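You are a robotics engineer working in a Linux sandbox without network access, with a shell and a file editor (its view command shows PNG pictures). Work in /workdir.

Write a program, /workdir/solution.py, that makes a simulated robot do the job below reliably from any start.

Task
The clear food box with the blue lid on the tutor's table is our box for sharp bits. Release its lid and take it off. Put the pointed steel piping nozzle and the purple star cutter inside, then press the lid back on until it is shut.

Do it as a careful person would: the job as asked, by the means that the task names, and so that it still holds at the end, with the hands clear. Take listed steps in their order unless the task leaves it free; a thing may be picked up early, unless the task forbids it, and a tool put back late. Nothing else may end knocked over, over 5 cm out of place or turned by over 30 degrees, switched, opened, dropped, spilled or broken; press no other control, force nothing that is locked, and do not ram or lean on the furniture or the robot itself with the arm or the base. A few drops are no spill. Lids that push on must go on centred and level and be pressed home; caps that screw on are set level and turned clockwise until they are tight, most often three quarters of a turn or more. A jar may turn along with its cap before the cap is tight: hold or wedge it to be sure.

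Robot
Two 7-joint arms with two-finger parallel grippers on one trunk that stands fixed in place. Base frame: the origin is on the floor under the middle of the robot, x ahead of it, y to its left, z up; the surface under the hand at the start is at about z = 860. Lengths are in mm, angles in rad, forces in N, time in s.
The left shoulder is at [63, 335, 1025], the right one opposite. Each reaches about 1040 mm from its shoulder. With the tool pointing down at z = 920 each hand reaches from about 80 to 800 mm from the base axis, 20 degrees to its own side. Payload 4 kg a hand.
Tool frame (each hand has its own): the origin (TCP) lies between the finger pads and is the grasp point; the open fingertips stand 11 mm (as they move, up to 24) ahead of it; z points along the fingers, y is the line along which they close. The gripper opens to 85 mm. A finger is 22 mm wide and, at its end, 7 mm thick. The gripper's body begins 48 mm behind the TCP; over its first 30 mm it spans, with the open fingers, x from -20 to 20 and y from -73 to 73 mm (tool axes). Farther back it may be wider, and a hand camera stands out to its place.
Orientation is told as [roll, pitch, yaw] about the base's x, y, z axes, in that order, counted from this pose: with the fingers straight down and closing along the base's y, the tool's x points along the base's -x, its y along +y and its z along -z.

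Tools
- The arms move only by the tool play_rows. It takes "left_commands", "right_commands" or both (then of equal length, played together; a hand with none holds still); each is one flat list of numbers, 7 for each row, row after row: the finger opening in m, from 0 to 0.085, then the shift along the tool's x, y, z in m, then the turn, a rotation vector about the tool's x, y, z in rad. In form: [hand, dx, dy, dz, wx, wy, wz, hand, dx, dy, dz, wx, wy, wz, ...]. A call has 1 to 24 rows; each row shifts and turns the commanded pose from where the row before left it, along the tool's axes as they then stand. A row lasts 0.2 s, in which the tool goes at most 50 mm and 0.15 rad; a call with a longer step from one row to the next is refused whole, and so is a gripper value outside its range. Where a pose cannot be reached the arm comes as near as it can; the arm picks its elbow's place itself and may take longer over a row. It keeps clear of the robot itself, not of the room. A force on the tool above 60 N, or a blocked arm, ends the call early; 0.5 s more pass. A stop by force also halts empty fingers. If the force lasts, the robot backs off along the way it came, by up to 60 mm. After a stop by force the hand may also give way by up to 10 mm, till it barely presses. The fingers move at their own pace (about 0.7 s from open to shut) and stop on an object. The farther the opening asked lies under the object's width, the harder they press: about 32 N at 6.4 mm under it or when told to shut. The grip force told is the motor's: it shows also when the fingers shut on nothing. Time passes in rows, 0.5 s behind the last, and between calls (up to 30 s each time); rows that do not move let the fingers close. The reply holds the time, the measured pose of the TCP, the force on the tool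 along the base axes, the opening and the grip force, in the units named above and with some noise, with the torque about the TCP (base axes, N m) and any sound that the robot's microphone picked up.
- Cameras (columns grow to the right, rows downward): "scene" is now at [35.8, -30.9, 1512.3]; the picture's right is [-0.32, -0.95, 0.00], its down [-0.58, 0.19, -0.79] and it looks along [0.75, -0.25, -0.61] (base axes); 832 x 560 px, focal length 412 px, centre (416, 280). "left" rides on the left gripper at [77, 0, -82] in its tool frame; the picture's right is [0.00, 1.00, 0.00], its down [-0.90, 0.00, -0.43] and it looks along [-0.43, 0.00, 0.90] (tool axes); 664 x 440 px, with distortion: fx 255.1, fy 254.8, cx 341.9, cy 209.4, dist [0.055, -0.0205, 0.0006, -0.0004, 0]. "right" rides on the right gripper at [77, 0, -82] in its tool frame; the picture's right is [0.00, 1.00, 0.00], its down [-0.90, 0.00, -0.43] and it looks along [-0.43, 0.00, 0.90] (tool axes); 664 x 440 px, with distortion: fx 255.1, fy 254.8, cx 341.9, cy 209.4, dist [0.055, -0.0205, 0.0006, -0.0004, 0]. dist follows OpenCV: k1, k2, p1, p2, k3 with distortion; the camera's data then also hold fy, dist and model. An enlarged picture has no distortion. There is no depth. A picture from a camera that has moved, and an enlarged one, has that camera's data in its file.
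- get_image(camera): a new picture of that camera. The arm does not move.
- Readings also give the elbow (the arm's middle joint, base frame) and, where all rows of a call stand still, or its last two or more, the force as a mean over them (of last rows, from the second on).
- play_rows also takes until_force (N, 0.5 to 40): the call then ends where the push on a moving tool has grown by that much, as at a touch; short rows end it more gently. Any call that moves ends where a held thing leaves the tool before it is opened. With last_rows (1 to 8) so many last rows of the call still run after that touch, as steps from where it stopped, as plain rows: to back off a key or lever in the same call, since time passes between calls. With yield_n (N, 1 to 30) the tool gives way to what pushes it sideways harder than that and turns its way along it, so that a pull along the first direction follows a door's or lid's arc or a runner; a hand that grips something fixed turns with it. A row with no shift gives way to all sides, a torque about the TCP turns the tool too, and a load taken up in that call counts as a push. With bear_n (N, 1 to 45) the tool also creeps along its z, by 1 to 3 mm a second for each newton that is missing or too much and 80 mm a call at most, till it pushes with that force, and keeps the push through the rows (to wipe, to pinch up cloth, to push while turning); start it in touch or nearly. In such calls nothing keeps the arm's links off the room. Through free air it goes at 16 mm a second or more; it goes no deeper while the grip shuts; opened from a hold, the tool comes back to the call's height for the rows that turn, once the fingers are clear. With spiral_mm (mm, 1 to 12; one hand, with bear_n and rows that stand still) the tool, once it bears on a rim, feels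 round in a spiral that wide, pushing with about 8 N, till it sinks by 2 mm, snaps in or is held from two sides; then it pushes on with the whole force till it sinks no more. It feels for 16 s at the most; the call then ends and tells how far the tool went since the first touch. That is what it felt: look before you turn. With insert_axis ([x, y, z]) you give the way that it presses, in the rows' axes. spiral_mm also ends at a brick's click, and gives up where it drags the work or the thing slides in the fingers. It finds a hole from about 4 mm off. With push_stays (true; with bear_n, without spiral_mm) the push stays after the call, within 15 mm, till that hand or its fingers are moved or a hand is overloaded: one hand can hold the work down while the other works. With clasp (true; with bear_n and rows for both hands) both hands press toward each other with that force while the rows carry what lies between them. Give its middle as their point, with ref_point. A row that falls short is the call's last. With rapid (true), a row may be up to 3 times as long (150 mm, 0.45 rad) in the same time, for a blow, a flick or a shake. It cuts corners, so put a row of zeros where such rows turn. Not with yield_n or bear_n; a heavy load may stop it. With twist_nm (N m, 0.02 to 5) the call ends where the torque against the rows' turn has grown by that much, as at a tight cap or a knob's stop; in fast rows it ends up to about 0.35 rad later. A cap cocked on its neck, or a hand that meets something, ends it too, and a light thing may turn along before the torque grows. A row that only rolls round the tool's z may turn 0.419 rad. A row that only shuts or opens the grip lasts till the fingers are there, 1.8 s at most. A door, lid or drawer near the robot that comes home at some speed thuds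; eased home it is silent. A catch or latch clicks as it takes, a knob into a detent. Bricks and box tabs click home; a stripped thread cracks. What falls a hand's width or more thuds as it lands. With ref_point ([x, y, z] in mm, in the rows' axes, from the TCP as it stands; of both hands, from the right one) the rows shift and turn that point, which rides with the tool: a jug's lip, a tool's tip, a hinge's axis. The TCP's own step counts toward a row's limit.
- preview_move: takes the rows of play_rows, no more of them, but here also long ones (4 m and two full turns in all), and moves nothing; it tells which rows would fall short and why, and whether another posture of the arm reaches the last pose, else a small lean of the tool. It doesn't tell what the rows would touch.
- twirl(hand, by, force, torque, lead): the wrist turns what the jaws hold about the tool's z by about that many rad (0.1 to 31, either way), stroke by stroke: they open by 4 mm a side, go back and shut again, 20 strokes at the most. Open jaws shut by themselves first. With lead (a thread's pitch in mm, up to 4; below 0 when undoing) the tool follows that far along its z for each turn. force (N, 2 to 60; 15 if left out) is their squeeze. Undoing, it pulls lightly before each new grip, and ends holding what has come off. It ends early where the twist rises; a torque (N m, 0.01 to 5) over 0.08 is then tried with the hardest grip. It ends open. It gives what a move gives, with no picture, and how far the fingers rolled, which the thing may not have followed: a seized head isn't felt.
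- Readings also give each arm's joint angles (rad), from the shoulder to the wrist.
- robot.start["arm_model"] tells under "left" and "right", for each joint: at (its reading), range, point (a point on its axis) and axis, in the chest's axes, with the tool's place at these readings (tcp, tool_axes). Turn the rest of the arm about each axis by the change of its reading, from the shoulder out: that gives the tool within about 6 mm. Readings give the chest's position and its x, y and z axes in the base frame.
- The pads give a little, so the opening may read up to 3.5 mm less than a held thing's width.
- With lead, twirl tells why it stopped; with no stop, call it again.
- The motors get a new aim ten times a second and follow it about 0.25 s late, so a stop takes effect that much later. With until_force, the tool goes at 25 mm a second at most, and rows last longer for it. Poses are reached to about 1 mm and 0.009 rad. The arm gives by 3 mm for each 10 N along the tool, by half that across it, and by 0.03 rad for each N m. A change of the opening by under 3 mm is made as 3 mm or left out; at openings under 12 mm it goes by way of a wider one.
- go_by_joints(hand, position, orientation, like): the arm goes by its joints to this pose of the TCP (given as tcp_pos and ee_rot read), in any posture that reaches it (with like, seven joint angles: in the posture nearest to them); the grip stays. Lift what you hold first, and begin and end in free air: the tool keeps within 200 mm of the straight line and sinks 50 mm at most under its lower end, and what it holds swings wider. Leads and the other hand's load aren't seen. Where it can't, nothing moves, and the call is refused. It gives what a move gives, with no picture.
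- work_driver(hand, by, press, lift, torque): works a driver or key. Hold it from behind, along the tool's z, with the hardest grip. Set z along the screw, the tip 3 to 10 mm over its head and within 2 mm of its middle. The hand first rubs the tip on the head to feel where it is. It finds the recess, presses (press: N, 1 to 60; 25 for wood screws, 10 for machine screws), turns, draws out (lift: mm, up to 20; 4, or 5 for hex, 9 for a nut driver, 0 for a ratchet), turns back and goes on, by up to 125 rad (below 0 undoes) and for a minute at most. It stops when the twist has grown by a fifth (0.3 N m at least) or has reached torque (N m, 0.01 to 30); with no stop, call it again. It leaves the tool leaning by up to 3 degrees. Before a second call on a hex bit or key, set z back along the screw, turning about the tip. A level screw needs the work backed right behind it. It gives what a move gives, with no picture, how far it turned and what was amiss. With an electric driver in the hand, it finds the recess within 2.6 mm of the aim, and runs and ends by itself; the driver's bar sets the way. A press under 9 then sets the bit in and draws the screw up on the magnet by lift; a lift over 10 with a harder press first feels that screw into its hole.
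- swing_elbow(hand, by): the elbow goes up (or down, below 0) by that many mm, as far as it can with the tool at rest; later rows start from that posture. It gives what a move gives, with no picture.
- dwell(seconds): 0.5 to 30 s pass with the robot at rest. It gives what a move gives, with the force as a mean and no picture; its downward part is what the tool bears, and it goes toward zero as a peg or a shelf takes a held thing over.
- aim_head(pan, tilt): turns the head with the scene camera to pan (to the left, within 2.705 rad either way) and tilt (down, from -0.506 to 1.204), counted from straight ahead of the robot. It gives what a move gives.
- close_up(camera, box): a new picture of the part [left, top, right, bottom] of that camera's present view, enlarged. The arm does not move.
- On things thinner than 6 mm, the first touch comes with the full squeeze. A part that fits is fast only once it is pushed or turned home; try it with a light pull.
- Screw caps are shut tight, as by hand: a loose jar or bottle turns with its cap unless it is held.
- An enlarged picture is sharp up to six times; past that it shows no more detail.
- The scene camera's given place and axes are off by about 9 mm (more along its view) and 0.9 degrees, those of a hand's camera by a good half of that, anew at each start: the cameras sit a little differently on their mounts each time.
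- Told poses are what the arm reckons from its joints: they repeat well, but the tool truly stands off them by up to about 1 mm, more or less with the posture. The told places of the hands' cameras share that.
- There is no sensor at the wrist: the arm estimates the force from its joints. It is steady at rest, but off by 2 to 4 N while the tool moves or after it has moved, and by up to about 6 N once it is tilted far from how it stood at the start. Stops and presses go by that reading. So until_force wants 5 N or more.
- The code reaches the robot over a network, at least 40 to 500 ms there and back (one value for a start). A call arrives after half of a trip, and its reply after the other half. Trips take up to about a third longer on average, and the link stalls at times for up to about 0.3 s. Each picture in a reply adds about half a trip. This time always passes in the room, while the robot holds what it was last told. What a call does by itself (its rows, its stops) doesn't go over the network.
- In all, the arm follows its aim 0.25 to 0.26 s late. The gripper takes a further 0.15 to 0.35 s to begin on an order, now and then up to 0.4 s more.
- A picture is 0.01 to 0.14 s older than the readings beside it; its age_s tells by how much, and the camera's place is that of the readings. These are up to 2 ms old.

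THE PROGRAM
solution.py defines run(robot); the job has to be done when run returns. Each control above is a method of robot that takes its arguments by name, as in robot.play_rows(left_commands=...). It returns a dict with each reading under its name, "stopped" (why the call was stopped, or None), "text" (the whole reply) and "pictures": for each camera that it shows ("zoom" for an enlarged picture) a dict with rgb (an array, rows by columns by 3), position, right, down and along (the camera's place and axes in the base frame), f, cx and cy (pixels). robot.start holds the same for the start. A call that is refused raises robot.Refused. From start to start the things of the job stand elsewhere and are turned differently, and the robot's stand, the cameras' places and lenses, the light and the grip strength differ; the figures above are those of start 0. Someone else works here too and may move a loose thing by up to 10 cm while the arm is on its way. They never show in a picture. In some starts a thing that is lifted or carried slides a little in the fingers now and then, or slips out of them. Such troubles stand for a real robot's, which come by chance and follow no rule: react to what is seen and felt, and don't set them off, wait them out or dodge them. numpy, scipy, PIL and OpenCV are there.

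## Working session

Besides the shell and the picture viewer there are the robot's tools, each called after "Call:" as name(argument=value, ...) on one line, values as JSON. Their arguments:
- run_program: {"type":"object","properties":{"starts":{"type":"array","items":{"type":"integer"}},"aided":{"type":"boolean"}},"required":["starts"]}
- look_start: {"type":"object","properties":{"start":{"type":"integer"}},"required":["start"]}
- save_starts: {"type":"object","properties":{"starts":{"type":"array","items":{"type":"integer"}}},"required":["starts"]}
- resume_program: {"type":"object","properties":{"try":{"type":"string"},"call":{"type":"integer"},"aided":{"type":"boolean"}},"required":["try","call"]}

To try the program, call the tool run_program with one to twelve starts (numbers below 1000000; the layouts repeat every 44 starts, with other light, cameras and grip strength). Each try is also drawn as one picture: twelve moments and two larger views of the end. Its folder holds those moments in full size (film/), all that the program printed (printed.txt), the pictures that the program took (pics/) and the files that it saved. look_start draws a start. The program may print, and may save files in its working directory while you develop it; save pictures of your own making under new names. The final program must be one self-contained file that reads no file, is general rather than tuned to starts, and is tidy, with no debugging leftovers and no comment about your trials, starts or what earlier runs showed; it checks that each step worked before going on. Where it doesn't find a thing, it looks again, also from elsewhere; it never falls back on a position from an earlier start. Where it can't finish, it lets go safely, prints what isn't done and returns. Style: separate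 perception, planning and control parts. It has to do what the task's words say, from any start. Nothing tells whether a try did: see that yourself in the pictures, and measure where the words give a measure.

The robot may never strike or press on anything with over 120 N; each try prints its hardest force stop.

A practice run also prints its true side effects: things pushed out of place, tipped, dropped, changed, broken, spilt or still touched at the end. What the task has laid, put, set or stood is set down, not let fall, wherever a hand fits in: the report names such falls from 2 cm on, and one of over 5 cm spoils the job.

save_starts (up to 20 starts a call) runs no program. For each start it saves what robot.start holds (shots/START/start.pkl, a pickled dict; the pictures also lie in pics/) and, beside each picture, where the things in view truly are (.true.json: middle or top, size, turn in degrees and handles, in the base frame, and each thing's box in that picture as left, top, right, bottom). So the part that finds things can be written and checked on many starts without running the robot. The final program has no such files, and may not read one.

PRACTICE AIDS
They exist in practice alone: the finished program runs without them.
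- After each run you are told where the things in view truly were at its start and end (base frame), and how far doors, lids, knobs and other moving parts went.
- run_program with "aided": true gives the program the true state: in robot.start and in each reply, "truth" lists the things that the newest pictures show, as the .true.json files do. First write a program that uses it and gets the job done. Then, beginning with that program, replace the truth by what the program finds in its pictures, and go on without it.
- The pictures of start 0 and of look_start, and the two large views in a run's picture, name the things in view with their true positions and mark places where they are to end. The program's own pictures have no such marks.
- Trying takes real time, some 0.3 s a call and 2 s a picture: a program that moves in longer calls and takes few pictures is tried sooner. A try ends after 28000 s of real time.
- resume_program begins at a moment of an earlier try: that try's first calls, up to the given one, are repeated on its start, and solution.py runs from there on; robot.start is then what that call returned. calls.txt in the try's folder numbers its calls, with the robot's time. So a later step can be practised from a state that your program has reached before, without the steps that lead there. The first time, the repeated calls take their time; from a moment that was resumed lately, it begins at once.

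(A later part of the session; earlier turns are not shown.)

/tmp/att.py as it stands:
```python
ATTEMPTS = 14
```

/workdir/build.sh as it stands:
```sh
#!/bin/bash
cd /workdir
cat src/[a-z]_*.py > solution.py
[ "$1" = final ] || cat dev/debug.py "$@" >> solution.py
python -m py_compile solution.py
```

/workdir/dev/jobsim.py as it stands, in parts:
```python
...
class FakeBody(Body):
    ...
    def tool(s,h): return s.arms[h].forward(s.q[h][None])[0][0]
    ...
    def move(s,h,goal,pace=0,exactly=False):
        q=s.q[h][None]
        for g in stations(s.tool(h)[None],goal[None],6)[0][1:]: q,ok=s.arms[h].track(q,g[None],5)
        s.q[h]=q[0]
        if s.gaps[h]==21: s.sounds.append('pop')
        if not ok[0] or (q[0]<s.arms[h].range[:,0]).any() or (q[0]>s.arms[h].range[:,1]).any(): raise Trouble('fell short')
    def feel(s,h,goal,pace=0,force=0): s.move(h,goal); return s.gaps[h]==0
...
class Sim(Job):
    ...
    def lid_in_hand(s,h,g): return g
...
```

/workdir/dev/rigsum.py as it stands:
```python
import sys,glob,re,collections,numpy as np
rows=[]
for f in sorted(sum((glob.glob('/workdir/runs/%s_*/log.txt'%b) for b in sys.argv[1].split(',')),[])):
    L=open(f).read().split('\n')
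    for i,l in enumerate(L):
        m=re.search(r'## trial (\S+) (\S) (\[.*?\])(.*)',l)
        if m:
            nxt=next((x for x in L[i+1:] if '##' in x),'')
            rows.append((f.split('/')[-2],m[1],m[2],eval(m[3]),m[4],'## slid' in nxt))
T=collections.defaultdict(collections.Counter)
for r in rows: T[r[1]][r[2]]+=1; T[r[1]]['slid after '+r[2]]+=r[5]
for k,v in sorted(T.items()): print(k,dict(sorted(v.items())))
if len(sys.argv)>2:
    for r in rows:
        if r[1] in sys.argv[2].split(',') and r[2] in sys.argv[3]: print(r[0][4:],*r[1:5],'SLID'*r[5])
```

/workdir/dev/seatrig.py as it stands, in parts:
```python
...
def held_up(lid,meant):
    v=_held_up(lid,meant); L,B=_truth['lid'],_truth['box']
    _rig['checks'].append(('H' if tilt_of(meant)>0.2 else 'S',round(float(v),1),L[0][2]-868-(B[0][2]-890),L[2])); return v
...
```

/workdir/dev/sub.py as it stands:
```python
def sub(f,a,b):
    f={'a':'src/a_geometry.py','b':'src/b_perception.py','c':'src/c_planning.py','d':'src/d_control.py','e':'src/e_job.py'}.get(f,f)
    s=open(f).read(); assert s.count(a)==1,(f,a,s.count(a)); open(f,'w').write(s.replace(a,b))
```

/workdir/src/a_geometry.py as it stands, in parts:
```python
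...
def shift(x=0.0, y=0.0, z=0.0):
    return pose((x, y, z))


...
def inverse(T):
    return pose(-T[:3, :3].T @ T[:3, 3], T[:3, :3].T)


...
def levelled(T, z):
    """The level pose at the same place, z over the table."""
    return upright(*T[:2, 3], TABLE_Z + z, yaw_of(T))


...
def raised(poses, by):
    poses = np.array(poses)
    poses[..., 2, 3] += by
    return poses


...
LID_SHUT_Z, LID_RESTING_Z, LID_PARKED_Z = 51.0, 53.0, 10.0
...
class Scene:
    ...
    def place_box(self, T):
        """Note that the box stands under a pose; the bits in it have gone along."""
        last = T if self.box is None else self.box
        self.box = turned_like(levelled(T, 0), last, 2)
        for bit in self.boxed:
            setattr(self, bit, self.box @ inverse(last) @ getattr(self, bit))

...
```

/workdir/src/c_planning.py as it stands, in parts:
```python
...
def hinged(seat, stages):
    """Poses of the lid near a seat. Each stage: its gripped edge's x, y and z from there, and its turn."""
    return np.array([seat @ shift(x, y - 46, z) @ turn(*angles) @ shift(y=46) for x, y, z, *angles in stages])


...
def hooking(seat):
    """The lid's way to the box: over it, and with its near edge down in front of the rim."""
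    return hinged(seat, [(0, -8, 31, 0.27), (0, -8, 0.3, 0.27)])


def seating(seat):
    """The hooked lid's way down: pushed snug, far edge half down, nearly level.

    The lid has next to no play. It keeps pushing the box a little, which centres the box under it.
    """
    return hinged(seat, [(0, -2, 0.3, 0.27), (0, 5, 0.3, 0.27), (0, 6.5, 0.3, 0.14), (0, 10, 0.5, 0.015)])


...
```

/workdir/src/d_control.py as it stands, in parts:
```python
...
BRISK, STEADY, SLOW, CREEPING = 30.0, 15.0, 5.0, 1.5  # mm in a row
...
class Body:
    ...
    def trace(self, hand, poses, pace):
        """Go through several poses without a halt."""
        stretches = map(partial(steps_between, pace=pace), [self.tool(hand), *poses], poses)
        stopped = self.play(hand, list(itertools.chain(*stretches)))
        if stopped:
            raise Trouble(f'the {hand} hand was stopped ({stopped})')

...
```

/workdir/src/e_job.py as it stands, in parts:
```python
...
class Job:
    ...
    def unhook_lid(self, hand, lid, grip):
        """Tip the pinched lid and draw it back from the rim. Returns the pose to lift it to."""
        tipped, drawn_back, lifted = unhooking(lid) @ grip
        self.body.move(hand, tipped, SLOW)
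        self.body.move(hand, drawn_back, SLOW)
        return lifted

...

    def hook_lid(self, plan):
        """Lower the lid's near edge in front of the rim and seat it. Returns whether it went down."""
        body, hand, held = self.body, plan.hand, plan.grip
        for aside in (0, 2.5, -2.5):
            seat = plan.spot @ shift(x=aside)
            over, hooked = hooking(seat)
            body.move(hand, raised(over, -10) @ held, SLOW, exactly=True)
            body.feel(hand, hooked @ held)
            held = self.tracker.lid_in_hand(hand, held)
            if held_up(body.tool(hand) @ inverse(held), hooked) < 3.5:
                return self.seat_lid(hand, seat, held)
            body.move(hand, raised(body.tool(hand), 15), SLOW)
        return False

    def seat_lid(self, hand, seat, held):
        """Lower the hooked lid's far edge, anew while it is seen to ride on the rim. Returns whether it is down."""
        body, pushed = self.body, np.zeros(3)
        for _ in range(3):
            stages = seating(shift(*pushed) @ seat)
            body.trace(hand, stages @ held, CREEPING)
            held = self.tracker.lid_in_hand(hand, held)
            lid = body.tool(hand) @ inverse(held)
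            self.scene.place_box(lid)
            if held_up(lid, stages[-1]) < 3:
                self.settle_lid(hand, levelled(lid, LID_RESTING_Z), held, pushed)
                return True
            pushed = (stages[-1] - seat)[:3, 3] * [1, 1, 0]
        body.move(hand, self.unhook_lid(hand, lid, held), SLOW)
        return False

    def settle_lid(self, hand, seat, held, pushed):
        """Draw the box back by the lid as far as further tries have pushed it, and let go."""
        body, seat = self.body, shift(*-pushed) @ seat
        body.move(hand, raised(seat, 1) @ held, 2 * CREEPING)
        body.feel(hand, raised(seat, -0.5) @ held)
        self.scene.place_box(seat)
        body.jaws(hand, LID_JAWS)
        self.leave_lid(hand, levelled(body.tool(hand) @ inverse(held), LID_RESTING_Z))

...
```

Call:
run_program(starts=[2000,2002,2005,2006,2008,2009,2010,31022], aided=true)

```text
start 2000: the program ran to its end; ended at 1053 s after 593 calls; force stops 0; side effects: food box/cap is still touched; picture: runs/070_start2000/film.png
truly, at the start (base frame, mm): food box middle [628.0, -20.0, 890.0], turned 90.0 degrees; used piping nozzle middle [472.0, -6.0, 881.0], turned 147.0 degrees; star cookie cutter middle [706.0, -222.0, 870.0], turned -162.0 degrees; right tutor socket switch middle [322.0, 77.0, 931.0], turned to -7.0 degrees (shut -7.0, open 7.0); left tutor socket switch middle [322.0, 33.0, 931.0], turned to -7.0 degrees (shut -7.0, open 7.0); plain cookie middle [408.0, -170.0, 864.0], turned 90.0 degrees; lid middle [628.0, -20.0, 919.0], turned 90.0 degrees; two-tier marbled cake middle [575.0, 435.0, 991.0], turned 90.0 degrees
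truly, at the end (base frame, mm): food box middle [632.0, -19.0, 890.0], turned 88.0 degrees; used piping nozzle middle [629.0, -76.0, 885.0], turned 134.0 degrees; star cookie cutter middle [628.0, -7.0, 874.0], turned -145.0 degrees; lid middle [614.0, -18.0, 965.0], turned 88.0 degrees; plain cookie middle [408.0, -170.0, 864.0], turned 90.0 degrees; right tutor socket switch middle [322.0, 77.0, 931.0], turned to -7.0 degrees (shut -7.0, open 7.0); two-tier marbled cake middle [575.0, 435.0, 991.0], turned 90.0 degrees
truly, parts that move: right tutor socket switch turns from -7 (shut) to 7 (open) degrees: -7 at the start, -7 to -7 on the way, -7 at the end; left tutor socket switch turns from -7 (shut) to 7 (open) degrees: -7 at the start, -7 to -7 on the way, -7 at the end
Trouble: the left fingers shut to 0 mm instead of 15.
A:111111111111 B:111111111111

start 2002: the program ran to its end; ended at 946 s after 577 calls; force stops 0; side effects: food box/cap is still touched; picture: runs/070_start2002/film.png
truly, at the start (base frame, mm): food box middle [578.0, 30.0, 890.0], turned 90.0 degrees; used piping nozzle middle [670.0, 297.0, 881.0], turned -29.0 degrees; star cookie cutter middle [355.0, -286.0, 870.0], turned 18.0 degrees; right tutor socket switch middle [272.0, 127.0, 931.0], turned to -7.0 degrees (shut -7.0, open 7.0); left tutor socket switch middle [272.0, 83.0, 931.0], turned to -7.0 degrees (shut -7.0, open 7.0); plain cookie middle [358.0, -120.0, 864.0], turned 90.0 degrees; lid middle [578.0, 30.0, 919.0], turned 90.0 degrees; two-tier marbled cake middle [525.0, 485.0, 991.0], turned 90.0 degrees
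truly, at the end (base frame, mm): food box middle [580.0, 35.0, 890.0], turned 91.0 degrees; used piping nozzle middle [577.0, -23.0, 885.0], turned -36.0 degrees; star cookie cutter middle [587.0, 53.0, 874.0], turned 37.0 degrees; lid middle [563.0, 34.0, 965.0], turned 90.0 degrees; plain cookie middle [358.0, -120.0, 864.0], turned 90.0 degrees
truly, parts that move: right tutor socket switch turns from -7 (shut) to 7 (open) degrees: -7 at the start, -7 to -7 on the way, -7 at the end; left tutor socket switch turns from -7 (shut) to 7 (open) degrees: -7 at the start, -7 to -7 on the way, -7 at the end
A:111111111111 B:111111111121

start 2005: the program ran to its end; ended at 462 s after 259 calls; force stops 0; side effects: food box was pushed out of place; food box is still touched; food box/cap is still touched; picture: runs/070_start2005/film.png
truly, at the start (base frame, mm): food box middle [630.0, -128.0, 890.0], turned 90.0 degrees; used piping nozzle middle [575.0, 98.0, 881.0], turned -176.0 degrees; star cookie cutter middle [519.0, -232.0, 870.0], turned -38.0 degrees; right tutor socket switch middle [272.0, 77.0, 931.0], turned to -7.0 degrees (shut -7.0, open 7.0); left tutor socket switch middle [272.0, 33.0, 931.0], turned to -7.0 degrees (shut -7.0, open 7.0); plain cookie middle [410.0, -278.0, 864.0], turned 90.0 degrees; lid middle [630.0, -128.0, 919.0], turned 90.0 degrees
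truly, at the end (base frame, mm): food box middle [612.0, -132.0, 900.0], turned 85.0 degrees; used piping nozzle middle [629.0, -81.0, 890.0], turned -149.0 degrees; star cookie cutter middle [617.0, -149.0, 881.0], turned -42.0 degrees; lid middle [615.0, -129.0, 965.0], turned 90.0 degrees; plain cookie middle [410.0, -278.0, 864.0], turned 90.0 degrees; left tutor socket switch middle [272.0, 33.0, 931.0], turned to -7.0 degrees (shut -7.0, open 7.0); right tutor socket switch middle [272.0, 77.0, 931.0], turned to -7.0 degrees (shut -7.0, open 7.0)
truly, parts that move: right tutor socket switch turns from -7 (shut) to 7 (open) degrees: -7 at the start, -7 to -7 on the way, -7 at the end; left tutor socket switch turns from -7 (shut) to 7 (open) degrees: -7 at the start, -7 to -7 on the way, -7 at the end
Trouble: the right hand lost what it held.
box up
A:11 B:11

start 2006: the program ran to its end; ended at 899 s after 597 calls; force stops 0; side effects: food box/cap is still touched; picture: runs/070_start2006/film.png
truly, at the start (base frame, mm): food box middle [590.0, -20.0, 890.0], turned 90.0 degrees; used piping nozzle middle [500.0, 176.0, 881.0], turned -174.0 degrees; star cookie cutter middle [562.0, -327.0, 870.0], turned -102.0 degrees; right tutor socket switch middle [272.0, 77.0, 931.0], turned to -7.0 degrees (shut -7.0, open 7.0); plain cookie middle [370.0, -170.0, 864.0], turned 90.0 degrees; left tutor socket switch middle [272.0, 33.0, 931.0], turned to -7.0 degrees (shut -7.0, open 7.0); lid middle [590.0, -20.0, 919.0], turned 90.0 degrees; two-tier marbled cake middle [525.0, 435.0, 991.0], turned 90.0 degrees
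truly, at the end (base frame, mm): food box middle [592.0, -20.0, 890.0], turned 91.0 degrees; star cookie cutter middle [595.0, -41.0, 874.0], turned -100.0 degrees; lid middle [573.0, -21.0, 964.0], turned 90.0 degrees; plain cookie middle [370.0, -170.0, 864.0], turned 90.0 degrees; right tutor socket switch middle [272.0, 77.0, 931.0], turned to -7.0 degrees (shut -7.0, open 7.0)
truly, parts that move: right tutor socket switch turns from -7 (shut) to 7 (open) degrees: -7 at the start, -7 to -7 on the way, -7 at the end; left tutor socket switch turns from -7 (shut) to 7 (open) degrees: -7 at the start, -7 to -7 on the way, -7 at the end
A:11b111111111 B:112111111111

start 2008: the program ran to its end; ended at 1172 s after 709 calls; force stops 0; side effects: food box/cap is still touched; picture: runs/070_start2008/film.png
truly, at the start (base frame, mm): food box middle [630.0, -178.0, 890.0], turned 90.0 degrees; used piping nozzle middle [479.0, 168.0, 881.0], turned 133.0 degrees; star cookie cutter middle [736.0, -301.0, 870.0], turned -52.0 degrees; right tutor socket switch middle [272.0, 77.0, 931.0], turned to -7.0 degrees (shut -7.0, open 7.0); left tutor socket switch middle [272.0, 33.0, 931.0], turned to -7.0 degrees (shut -7.0, open 7.0); plain cookie middle [410.0, -328.0, 864.0], turned 90.0 degrees; lid middle [630.0, -178.0, 919.0], turned 90.0 degrees; two-tier marbled cake middle [525.0, 435.0, 991.0], turned 90.0 degrees
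truly, at the end (base frame, mm): food box middle [635.0, -178.0, 890.0], turned 88.0 degrees; used piping nozzle middle [641.0, -120.0, 885.0], turned 140.0 degrees; star cookie cutter middle [631.0, -189.0, 874.0], turned -75.0 degrees; lid middle [616.0, -177.0, 966.0], turned 87.0 degrees; plain cookie middle [410.0, -328.0, 864.0], turned 90.0 degrees; left tutor socket switch middle [272.0, 33.0, 931.0], turned to -7.0 degrees (shut -7.0, open 7.0); right tutor socket switch middle [272.0, 77.0, 931.0], turned to -7.0 degrees (shut -7.0, open 7.0)
truly, parts that move: right tutor socket switch turns from -7 (shut) to 7 (open) degrees: -7 at the start, -7 to -7 on the way, -7 at the end; left tutor socket switch turns from -7 (shut) to 7 (open) degrees: -7 at the start, -7 to -7 on the way, -7 at the end
Trouble: the lid has not gone onto the box.
Trouble: the lid has not gone onto the box.
A:-1b111111111 B:11n11X111111

start 2009: the program ran to its end; ended at 1239 s after 714 calls; force stops 0; side effects: food box was pushed out of place; food box/cap is still touched; picture: runs/070_start2009/film.png
truly, at the start (base frame, mm): food box middle [630.0, 21.0, 890.0], turned 90.0 degrees; used piping nozzle middle [786.0, 307.0, 881.0], turned -30.0 degrees; star cookie cutter middle [524.0, -251.0, 870.0], turned 48.0 degrees; plain cookie middle [410.0, -129.0, 864.0], turned 90.0 degrees; right tutor socket switch middle [272.0, 177.0, 931.0], turned to -7.0 degrees (shut -7.0, open 7.0); left tutor socket switch middle [272.0, 133.0, 931.0], turned to -7.0 degrees (shut -7.0, open 7.0); lid middle [630.0, 21.0, 919.0], turned 90.0 degrees; two-tier marbled cake middle [525.0, 535.0, 991.0], turned 90.0 degrees
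truly, at the end (base frame, mm): food box middle [696.0, 32.0, 890.0], turned 96.0 degrees; used piping nozzle middle [699.0, -26.0, 885.0], turned -104.0 degrees; lid middle [618.0, 24.0, 971.0], turned 92.0 degrees; plain cookie middle [410.0, -129.0, 864.0], turned 90.0 degrees; left tutor socket switch middle [272.0, 133.0, 931.0], turned to -7.0 degrees (shut -7.0, open 7.0); right tutor socket switch middle [272.0, 177.0, 931.0], turned to -7.0 degrees (shut -7.0, open 7.0)
truly, parts that move: right tutor socket switch turns from -7 (shut) to 7 (open) degrees: -7 at the start, -7 to -7 on the way, -7 at the end; left tutor socket switch turns from -7 (shut) to 7 (open) degrees: -7 at the start, -7 to -7 on the way, -7 at the end
Trouble: the lid has not gone onto the box.
Trouble: the lid has not gone onto the box.
Trouble: the lid has not gone onto the box.
A:1112211111nX B:1111n1111121

start 2010: the program ran to its end; ended at 1136 s after 671 calls; force stops 0; side effects: food box/cap is still touched; picture: runs/070_start2010/film.png
truly, at the start (base frame, mm): food box middle [596.0, -20.0, 890.0], turned 90.0 degrees; used piping nozzle middle [403.0, 251.0, 881.0], turned 33.0 degrees; star cookie cutter middle [531.0, -420.0, 870.0], turned 87.0 degrees; right tutor socket switch middle [272.0, 77.0, 931.0], turned to -7.0 degrees (shut -7.0, open 7.0); left tutor socket switch middle [272.0, 33.0, 931.0], turned to -7.0 degrees (shut -7.0, open 7.0); plain cookie middle [376.0, -170.0, 864.0], turned 90.0 degrees; lid middle [596.0, -20.0, 919.0], turned 90.0 degrees; two-tier marbled cake middle [525.0, 435.0, 991.0], turned 90.0 degrees
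truly, at the end (base frame, mm): food box middle [598.0, -18.0, 890.0], turned 90.0 degrees; used piping nozzle middle [599.0, 40.0, 885.0], turned 22.0 degrees; star cookie cutter middle [600.0, -36.0, 874.0], turned 107.0 degrees; lid middle [582.0, -18.0, 966.0], turned 90.0 degrees; plain cookie middle [376.0, -170.0, 864.0], turned 90.0 degrees; right tutor socket switch middle [272.0, 77.0, 931.0], turned to -7.0 degrees (shut -7.0, open 7.0)
truly, parts that move: right tutor socket switch turns from -7 (shut) to 7 (open) degrees: -7 at the start, -7 to -7 on the way, -7 at the end; left tutor socket switch turns from -7 (shut) to 7 (open) degrees: -7 at the start, -7 to -7 on the way, -7 at the end
Trouble: the lid has not gone onto the box.
Trouble: the lid has not gone onto the box.
A:11111111X111 B:1111X1112111

start 31022: the program ran to its end; ended at 989 s after 571 calls; force stops 0; side effects: food box was pushed out of place; picture: runs/070_start31022/film.png
truly, at the start (base frame, mm): food box middle [680.0, 108.0, 890.0], turned 90.0 degrees; used piping nozzle middle [580.0, 285.0, 881.0], turned 30.0 degrees; star cookie cutter middle [633.0, -286.0, 870.0], turned -44.0 degrees; plain cookie middle [460.0, -42.0, 864.0], turned 90.0 degrees; right tutor socket switch middle [322.0, 127.0, 931.0], turned to -7.0 degrees (shut -7.0, open 7.0); left tutor socket switch middle [322.0, 83.0, 931.0], turned to -7.0 degrees (shut -7.0, open 7.0); lid middle [680.0, 108.0, 919.0], turned 90.0 degrees; two-tier marbled cake middle [575.0, 485.0, 991.0], turned 90.0 degrees
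truly, at the end (base frame, mm): food box middle [748.0, 120.0, 890.0], turned 99.0 degrees; used piping nozzle middle [739.0, 175.0, 885.0], turned 28.0 degrees; star cookie cutter middle [753.0, 109.0, 874.0], turned -57.0 degrees; lid middle [672.0, 115.0, 909.0], turned 85.0 degrees; plain cookie middle [460.0, -42.0, 864.0], turned 90.0 degrees; right tutor socket switch middle [322.0, 127.0, 931.0], turned to -7.0 degrees (shut -7.0, open 7.0); left tutor socket switch middle [322.0, 83.0, 931.0], turned to -7.0 degrees (shut -7.0, open 7.0); two-tier marbled cake middle [575.0, 485.0, 991.0], turned 90.0 degrees
truly, parts that move: right tutor socket switch turns from -7 (shut) to 7 (open) degrees: -7 at the start, -7 to -7 on the way, -7 at the end; left tutor socket switch turns from -7 (shut) to 7 (open) degrees: -7 at the start, -7 to -7 on the way, -7 at the end
Trouble: there is no free route for the lid.
Trouble while letting go: the left hand lost what it held.
Trouble: there is no free way for the left arm.
Trouble: the left hand does not see the lid.
Trouble: the left hand does not see the lid.
Trouble: the left hand does not see the lid.
Trouble: the right hand does not see the lid.
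Trouble: the left hand does not see the lid.
Trouble: the left hand does not see the lid.
Trouble: the left hand does not see the lid.
Trouble: the left hand does not see the lid.
Trouble: the left hand does not see the lid.
Trouble: the right hand does not see the lid.
Trouble: the left hand does not see the lid.
Trouble: the left hand does not see the lid.
Trouble: the left hand does not see the lid.
Trouble: the left hand does not see the lid.
Trouble: the left hand does not see the lid.
Trouble: the left hand does not see the lid.
Trouble: the left hand does not see the lid.
Trouble: the right hand does not see the lid.
Trouble: the left hand does not see the lid.
Trouble: the left hand does not see the lid.
Not done: the lid is not shut.
A:111111n B:1111b1
```

```bash
cd /workdir; ./py dev/rigsum.py 070 A,B '23abcnX-' | cut -c1-260; echo; grep -n "## trial" runs/070_start31022/log.txt | tail -1; awk '/## trial A n/{f=1} f' runs/070_start31022/log.txt | head -70 | cut -c1-220
```

```text
A {'-': 1, '1': 72, '2': 2, 'X': 2, 'b': 2, 'n': 2, 'slid after -': 0, 'slid after 1': 1, 'slid after 2': 0, 'slid after X': 1, 'slid after b': 0, 'slid after n': 1}
B {'1': 71, '2': 4, 'X': 2, 'b': 1, 'n': 2, 'slid after 1': 1, 'slid after 2': 0, 'slid after X': 1, 'slid after b': 0, 'slid after n': 2}
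start2002 B 2 [-1.7, -0.7, 0.2, 1.1, -0.5]  [('H', 0.8, 65.0, 15), ('S', 5.9, 56.0, 3), ('S', -0.2, 54.0, 1)] moved [-5.0, 18.0] end (921.0, 0, 0.0) 
start2006 A b [-1.3, 0.2, 2.1, 0.9, 0.4]  [('H', 4.6, 70.0, 17), ('H', -0.9, 67.0, 15), ('S', 4.0, 60.0, 2), ('S', 0.1, 56.0, 1)] moved [-0.0, 19.0] end (922.0, 1, 0.0) 
start2006 B 2 [-1.3, 0.2, 2.1, 0.9, 0.4]  [('H', 0.5, 68.0, 16), ('S', 4.4, 60.0, 2), ('S', -0.5, 56.0, 1)] moved [-5.0, 19.0] end (921.0, 1, 1.0) 
start2008 A - [1.5, 2.1, 0.8, -0.5, -0.7]  [('H', 3.8, 68.0, 15), ('H', 4.4, 69.0, 16)] moved None end None 
start2008 A b [2.0, -2.5, 0.8, 0.5, -0.5]  [('H', 3.7, 69.0, 15), ('H', -0.2, 66.0, 15), ('S', 4.9, 58.0, 3), ('S', -0.1, 56.0, 1)] moved [1.0, 17.0] end (922.0, 1, 0.0) 
start2008 B n [2.0, -2.5, 0.8, 0.5, -0.5]  [('H', 3.4, 68.0, 16), ('S', 7.6, 61.0, 3), ('S', 8.6, 60.0, 6), ('S', 7.9, 60.0, 4)] moved None end None SLID
start2008 B X [-0.0, -1.0, 0.1, 1.1, 0.1]  [('H', 0.6, 66.0, 15), ('S', 6.1, 56.0, 3), ('S', 6.7, 56.0, 3), ('S', 1.7, 56.0, 3)] moved [-0.0, 23.0] end (925.0, 3, 0.0) SLID
start2009 A 2 [0.2, 0.3, 0.6, -0.9, -0.3]  [('H', -0.7, 65.0, 15), ('S', 6.5, 57.0, 1), ('S', 1.6, 54.0, 3)] moved [-2.0, 18.0] end (921.0, 1, 1.0) 
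start2009 B n [2.3, -1.0, 1.0, -0.1, -0.4]  [('H', -0.4, 65.0, 15), ('S', 5.8, 58.0, 3), ('S', 7.6, 56.0, 5), ('S', 8.0, 56.0, 6)] moved None end None SLID
start2009 A 2 [2.3, -1.0, 1.0, -0.1, -0.4]  [('H', 0.1, 67.0, 16), ('S', 5.4, 57.0, 2), ('S', -0.8, 54.0, 1)] moved [-0.0, 19.0] end (922.0, 1, 0.0) 
start2009 B 2 [1.1, -1.7, -0.0, 0.6, 0.6]  [('H', 0.4, 64.0, 16), ('S', 6.9, 56.0, 2), ('S', -0.3, 53.0, 0)] moved [-1.0, 18.0] end (921.0, 0, 1.0) 
start2009 A n [1.1, -1.7, -0.0, 0.6, 0.6]  [('H', 1.2, 65.0, 15), ('S', 7.6, 58.0, 1), ('S', 10.0, 59.0, 6), ('S', 8.8, 59.0, 6)] moved None end None 
start2009 A X [-0.6, 1.5, 0.2, -1.3, -0.1]  [('H', 3.1, 68.0, 16), ('S', 14.0, 65.0, 6), ('S', 17.1, 65.0, 39), ('S', 2.6, 64.0, 30)] moved [-10.0, 58.0] end (927.0, 30, 61.8) 
start2010 B X [-1.1, 0.3, -0.9, -1.1, -0.1]  [('H', 1.0, 66.0, 15), ('S', -0.9, 54.0, 2)] moved [-5.0, 10.0] end (924.0, 1, 1.0) 
start2010 B 2 [3.2, -2.9, -0.9, -0.7, -1.3]  [('H', 0.9, 65.0, 15), ('S', 5.3, 55.0, 4), ('S', 1.5, 54.0, 1)] moved [0.0, 17.0] end (921.0, 0, 1.0) 
start2010 A X [3.2, -2.9, -0.9, -0.7, -1.3]  [('H', 1.5, 66.0, 15), ('S', 16.3, 64.0, 10), ('S', 16.4, 64.0, 28), ('S', 0.9, 62.0, 32)] moved [-8.0, 58.0] end (930.0, 33, 66.1) SLID
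start31022 B b [1.0, -0.2, 1.2, -0.5, -0.4]  [('H', 4.8, 70.0, 16), ('H', 0.6, 68.0, 16), ('S', 4.3, 59.0, 1), ('S', -2.0, 54.0, 1)] moved [0.0, 18.0] end (922.0, 1, 1.0) 
start31022 A n [-0.2, -0.2, 2.3, -1.8, 0.2]  [('H', 3.1, 70.0, 16), ('S', 16.5, 65.0, 9), ('S', 37.9, 76.0, 44), ('S', 3.8, 63.0, 23)] moved None end None SLID

437: 692.2    ## trial A n [-0.2, -0.2, 2.3, -1.8, 0.2] [('H', 3.1, 70.0, 16), ('S', 16.5, 65.0, 9), ('S', 37.9, 76.0, 44), ('S', 3.8, 63.0, 23)] moved None end None
 692.2    ## trial A n [-0.2, -0.2, 2.3, -1.8, 0.2] [('H', 3.1, 70.0, 16), ('S', 16.5, 65.0, 9), ('S', 37.9, 76.0, 44), ('S', 3.8, 63.0, 23)] moved None end None
 692.2  =  in hand [ 2.   1.6 19.  21.3 -5.4 -5.1] (700.0 115.5 952.1 y-91.4 t4.1) ([695.0, 116.0, 972.0], 92.0, 36, 692)
 692.2    ## slid
 692.2 >> lay_lid_down left #404
 692.2  =  in hand [ -1.   -5.3 -18.6 -28.7  -4.2 -10.7] (682.2 121.3 918.2 y-93.7 t46.1) ([695.0, 116.0, 972.0], 92.0, 36, 692)
 694.7    #406 play l 3  [642.3, 113.1, 999.4] [-0.674, -0.11, 1.625] F [-0.2, -1.9, 1.4] M [0.03, 0.28, 0.25] gap 12.1  
 694.7 PRINT Trouble: there is no free route for the lid.
 694.7 >> let_go #406
 701.2    #407 play l 24 {'until_force': 5.0} [643.8, 113.1, 912.1] [-0.681, -0.108, 1.627] F [-0.2, -2.9, 1.9] M [0.14, 0.17, 0.47] gap 12.1 STOP stopped in row 20 (left hand): the force on the tool changed by as much a
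 702.6    #408 play l 13 {'until_force': 5.0} [643.6, 113.3, 906.8] [-0.676, -0.107, 1.618] F [-0.6, -2.1, 2.5] M [0.09, 0.14, 0.27] gap 12.1 STOP stopped in row 4 (left hand): the force on the tool changed by as much as
 704.0    #409 play l 12 {'until_force': 5.0} [643.1, 112.5, 902.7] [-0.682, -0.113, 1.621] F [-0.1, -3.3, 2.4] M [0.08, 0.18, 0.2] gap 12.1 STOP stopped in row 3 (left hand): the force on the tool changed by as much as 
 705.4    #410 play l 11 {'until_force': 5.0} [642.3, 113.7, 884.8] [-0.674, -0.114, 1.622] F [0.9, -2.1, 3.9] M [-0.08, 0.52, 0.15] gap 0.0 STOP stopped in row 4 (left hand): the held thing left the tool; the commanded 
 705.4 PRINT Trouble while letting go: the left hand lost what it held.
 705.4 PRINT Trouble: there is no free way for the left arm.
 705.4 >> let_go #410
 708.8    #411 play l 13  [601.2, 105.6, 935.4] [-0.674, -0.114, 1.622] F [0.7, -0.5, 1.3] M [0.0, 0.12, 0.13] gap 14.8  
 710.1    #412 play l 3  [601.3, 105.1, 965.8] [-0.674, -0.114, 1.62] F [1.1, -1.9, 1.3] M [0.23, 0.23, 0.44] gap 14.8  
 714.4    #413 go_b l 0  [700.9, 601.2, 1221.4] [-1.204, 0.625, 2.721] F [-0.6, -4.0, 3.2] M [-0.48, 0.24, -0.06] gap 14.8  
 718.7    #414 go_b l 0  [357.6, 579.3, 1220.8] [0.001, 0.142, -2.44] F [-1.4, -0.5, -0.2] M [0.06, -0.04, 0.01] gap 14.8  
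 718.7 >> survey #414
 718.7       fit lid [0.84, 0.85, 0.84]
 718.7  =  lid scene (673.5 116.0 906.8 y-85.0 t9.8)  truth ([672.0, 115.0, 909.0], 85.0, 90, 710)
 718.7 >> press_lid #416
 722.1    #417 play l 1  [357.7, 579.6, 1220.5] [0.001, 0.14, -2.44] F [-1.3, -0.4, -0.2] M [0.05, -0.04, 0.02] gap 84.8  
 724.5    #418 go_b l 0  [551.8, 416.7, 1228.7] [-0.012, 0.297, -2.967] F [0.0, -1.5, 1.8] M [0.17, 0.02, 0.25] gap 84.8  
 727.4    #419 go_b l 0  [663.7, 118.0, 1046.2] [-0.002, 0.146, 2.794] F [-1.0, -0.4, 0.9] M [0.09, -0.21, 0.15] gap 84.8  
 727.4  -  plan left cost 0.4 None [0.34, 0.73, 0.0, 0.8, -0.0, 1.46, 0.01] [0.32, 0.73, -0.03, 0.79, 0.02, 1.47, 0.0]
 727.4       fit lid [0.69, 0.69, 0.68]
 727.4  =  lid left False  truth ([672.0, 115.0, 909.0], 85.0, 90, 727)
 727.4 PRINT Trouble: the left hand does not see the lid.
 727.4 >> let_go #421
 730.9    #422 go_b l 0  [551.4, 420.4, 1231.5] [-0.004, 0.293, -2.963] F [-1.3, -0.9, 1.3] M [0.19, -0.14, 0.17] gap 84.8  
 733.9    #423 go_b l 0  [357.9, 579.6, 1221.0] [0.0, 0.14, -2.443] F [-0.1, -1.0, 0.9] M [0.28, 0.08, 0.06] gap 84.8  
 733.9 >> survey #423
 733.9       fit lid [0.84, 0.83, 0.84]
 733.9  =  lid scene (674.6 116.2 906.0 y-85.8 t9.8)  truth ([672.0, 115.0, 909.0], 85.0, 90, 727)
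 733.9 >> press_lid #425
 738.0    #426 go_b l 0  [548.8, 421.2, 1221.6] [0.024, 0.344, -2.588] F [-1.1, -2.7, 1.3] M [0.29, -0.16, 0.3] gap 84.8  
 740.4    #427 go_b l 0  [656.0, 107.6, 1042.3] [-0.002, 0.304, -2.794] F [0.1, -1.3, 1.5] M [-0.02, 0.19, 0.19] gap 84.8  
 740.4  -  plan left cost 0.5 None [0.46, 0.65, -0.0, 0.98, 0.22, 1.3, -0.85] [0.47, 0.65, 0.02, 0.99, 0.22, 1.3, -0.84]
 740.4       fit lid [0.8, 0.8, 0.74]
 740.4  =  lid left False  truth ([672.0, 115.0, 909.0], 85.0, 90, 740)
 740.4 PRINT Trouble: the left hand does not see the lid.
 740.4 >> let_go #429
 744.1    #430 go_b l 0  [549.3, 422.7, 1221.5] [0.037, 0.337, -2.581] F [0.1, -1.5, 1.5] M [0.2, -0.07, 0.18] gap 84.8  
 746.4    #431 go_b l 0  [357.7, 579.7, 1220.9] [0.0, 0.141, -2.436] F [-0.2, -1.2, 2.4] M [0.14, 0.04, -0.14] gap 84.8  
 746.4 >> survey #431
 746.4       fit lid [0.88, 0.88, 0.88]
 746.4  =  lid scene (672.8 116.0 907.4 y-85.8 t9.5)  truth ([672.0, 115.0, 909.0], 85.0, 90, 740)
 746.4 >> press_lid #433
 750.1    #434 go_b l 0  [550.0, 414.6, 1221.9] [-0.037, 0.333, 2.937] F [0.5, -0.5, 1.2] M [0.05, 0.17, 0.24] gap 84.8  
 753.0    #435 go_b l 0  [662.3, 130.8, 1044.3] [0.003, 0.3, 2.096] F [0.6, -0.5, 1.4] M [0.07, 0.32, 0.15] gap 84.8  
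 753.0  -  plan left cost 0.5 None [0.21, 0.65, -0.0, 0.98, -0.23, 1.31, 0.87] [0.19, 0.66, -0.04, 0.97, -0.21, 1.31, 0.86]
 753.0       fit lid [0.36, 0.34, 0.35]
 753.0  =  lid left False  truth ([672.0, 115.0, 909.0], 85.0, 90, 753)
 753.0 PRINT Trouble: the left hand does not see the lid.
 753.0 >> let_go #437
 757.2    #438 go_b l 0  [550.1, 414.6, 1222.4] [-0.037, 0.333, 2.934] F [0.9, -0.8, 1.3] M [0.27, 0.23, 0.05] gap 84.8  
 759.3    #439 go_b l 0  [357.9, 579.2, 1220.6] [0.002, 0.143, -2.44] F [0.6, -1.3, 1.8] M [0.23, 0.38, 0.02] gap 84.8  
 759.3 >> survey #439
 759.3       fit lid [0.87, 0.87, 0.87]
 759.3  =  lid scene (672.6 116.0 907.6 y-85.8 t9.5)  truth ([672.0, 115.0, 909.0], 85.0, 90, 757)
 759.3 >> press_lid #441
 762.3    #442 play r 1  [357.9, -579.5, 1221.3] [0.002, 0.143, 2.445] F [-0.8, 1.1, -0.4] M [-0.11, -0.13, -0.06] gap 85.1  
 766.1    #443 go_b r 0  [658.0, 90.4, 1041.0] [0.0, 0.451, -2.093] F [-0.2, 2.1, 0.4] M [-0.11, -0.06, -0.17] gap 85.1  
 766.1  -  plan right cost 0.8 None [0.52, 0.78, 0.0, 0.8, -0.24, 1.18, 0.58] [0.51, 0.78, -0.03, 0.8, -0.22, 1.17, 0.57]
 766.1       fit lid [0.13, 0.11, 0.1]
 766.1  =  lid right False  truth ([672.0, 115.0, 909.0], 85.0, 90, 766)
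 766.1 PRINT Trouble: the right hand does not see the lid.
 766.1 >> let_go #445
```

```bash
cd /workdir; cat > /tmp/e.py <<'E'
from sub import sub
sub('c','''def seating(seat):''','''def lining_up(seat, side):
    """The lid's way down until one end flap has nudged the box into line, and the seat as it then stands.

    The flaps have too little play to come down past the rim together.
    """
    stages = [(side * x, -8, z, 0.27, side * 0.07) for x, z in [(5, 21), (5, 10), (-5, 10)]]
    return hinged(seat, stages), seat @ shift(x=-side * 4.1)


def seating(seat):''')
s=open('/workdir/src/e_job.py').read()
a=s.index('    def hook_lid('); b=s.index('    def settle_lid(')
s=s[:a]+'''    def hook_lid(self, plan):
        """Lower the lid's near edge in front of the rim and seat it. Returns whether it went down."""
        body, hand, held, seat = self.body, plan.hand, plan.grip, plan.spot
        for side in (1, -1, 1):
            (over, beside, nudging), seat = lining_up(seat, side)
            hooked = hooking(seat)[-1]
            body.move(hand, over @ held, SLOW, exactly=True)
            body.feel(hand, beside @ held)
            body.move(hand, nudging @ held, CREEPING)
            body.feel(hand, hooked @ held)
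            held = self.tracker.lid_in_hand(hand, held)
            if held_up(body.tool(hand) @ inverse(held), hooked) < 3:
                return self.seat_lid(hand, seat, held)
            body.move(hand, raised(body.tool(hand), 20), SLOW)
        return False

    def seat_lid(self, hand, seat, held):
        """Lower the hooked lid's far edge, once more if it catches on the rim. Returns whether it is down."""
        body, pushed = self.body, np.zeros(3)
        for _ in range(2):
            stages = seating(shift(*pushed) @ seat)
            body.trace(hand, stages @ held, CREEPING)
            held = self.tracker.lid_in_hand(hand, held)
            lid = body.tool(hand) @ inverse(held)
            self.scene.place_box(lid)
            if held_up(lid, stages[-1]) < 3:
                self.settle_lid(hand, levelled(lid, LID_RESTING_Z), held, pushed)
                return True
            if held_up(lid, stages[-1]) > 7.5:
                break
            pushed = (stages[-1] - seat)[:3, 3] * [1, 1, 0]
        body.move(hand, self.unhook_lid(hand, lid, held), SLOW)
        return False

'''+s[b:]
s=s.replace("Draw the box back by the lid as far as further tries have pushed it, and let go.","Draw the box back by the lid as far as a second try has pushed it, and let go.")
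open('/workdir/src/e_job.py','w').write(s)
E
./py /tmp/e.py; cp -r src src_bak_071; ./build.sh /tmp/att.py; awk 'length>115' src/*.py; sed -n 60,100p dev/jobsim.py
```

```text
        for n in [name]+inside+['lid']*bool(name=='box' and S.lid[2,3]>900): setattr(S,n,D@getattr(S,n))
        s.notes.append('[%s moved %s]'%(name,D[:2,3].round())); s.mover=None
    def measure_cameras(s,outlook):
        for h in HANDS:
            p=s.planner.views(s.scene,s.scene.lid[:3,3]+10*UP,[(150,-1.1),(150,1.1),(75,1.1),(75,-1.1)],[h],outlook)
            for t in s.begin(p).poses[:4]: s.body.move(h,t)
        s.tracker.unmeasured=[]; s.stow()
    def survey(s,names=()): pass
    def locate(s,name,view):
        if s.mover=='shut' and name=='lid' and s.tracker.lid_shut and s.body.gaps[other_hand(view)]!=77: s.shove('box')
        elif s.mover==name and not s.tracker.lid_shut and (name!='lid' or lid_is_parked(s.scene)) and name not in s.scene.boxed and (name!='box' or s.r.random()<0.4): s.shove(name)
        return True
    def lid_in_hand(s,h,g): return g
    def seat_lid(s,hand,seat,held):
        for T in hooking(seat)[2:]@held: s.body.move(hand,T)
        s.scene.box=levelled(seat@shift(y=8),0); s.body.jaws(hand,LID_JAWS); s.leave_lid(hand,seat@shift(y=8))
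for _n in 'set_aside park_lid slide'.split():
    if hasattr(Job,_n):
        def _g(s,*a,_n=_n,**k): s.notes.append(_n+str([x for x in a if isinstance(x,str)] or '')); return getattr(Job,_n)(s,*a,**k)
        setattr(Sim,_n,_g)
ATTEMPTS=12
def one(seed):
    t=time.time(); j=Sim(seed); out=io.StringIO()
    with contextlib.redirect_stdout(out):
        try: j.work()
        except Exception: print(traceback.format_exc().replace("\n"," ")[-400:])
    S=j.first; rel=lambda T:(T[:2,3]).round().astype(int).tolist()
    return seed,not j.undone(),'table %s box %s nozzle %s star %s'%tuple(map(rel,(S.table,S.box,S.nozzle,S.star))),list(dict.fromkeys(j.notes)),list(dict.fromkeys(out.getvalue().split('\n')))[:-1],j.undone(),round(time.time()-t)
if __name__=='__main__':
    seeds=range(int(sys.argv[1]),int(sys.argv[1])+int(sys.argv[2])) if sys.argv[1]!='-' else list(map(int,sys.argv[2:]))
    with mp.Pool(2) as P:
        for r in P.imap(one,seeds): print(*r,flush=True)
```

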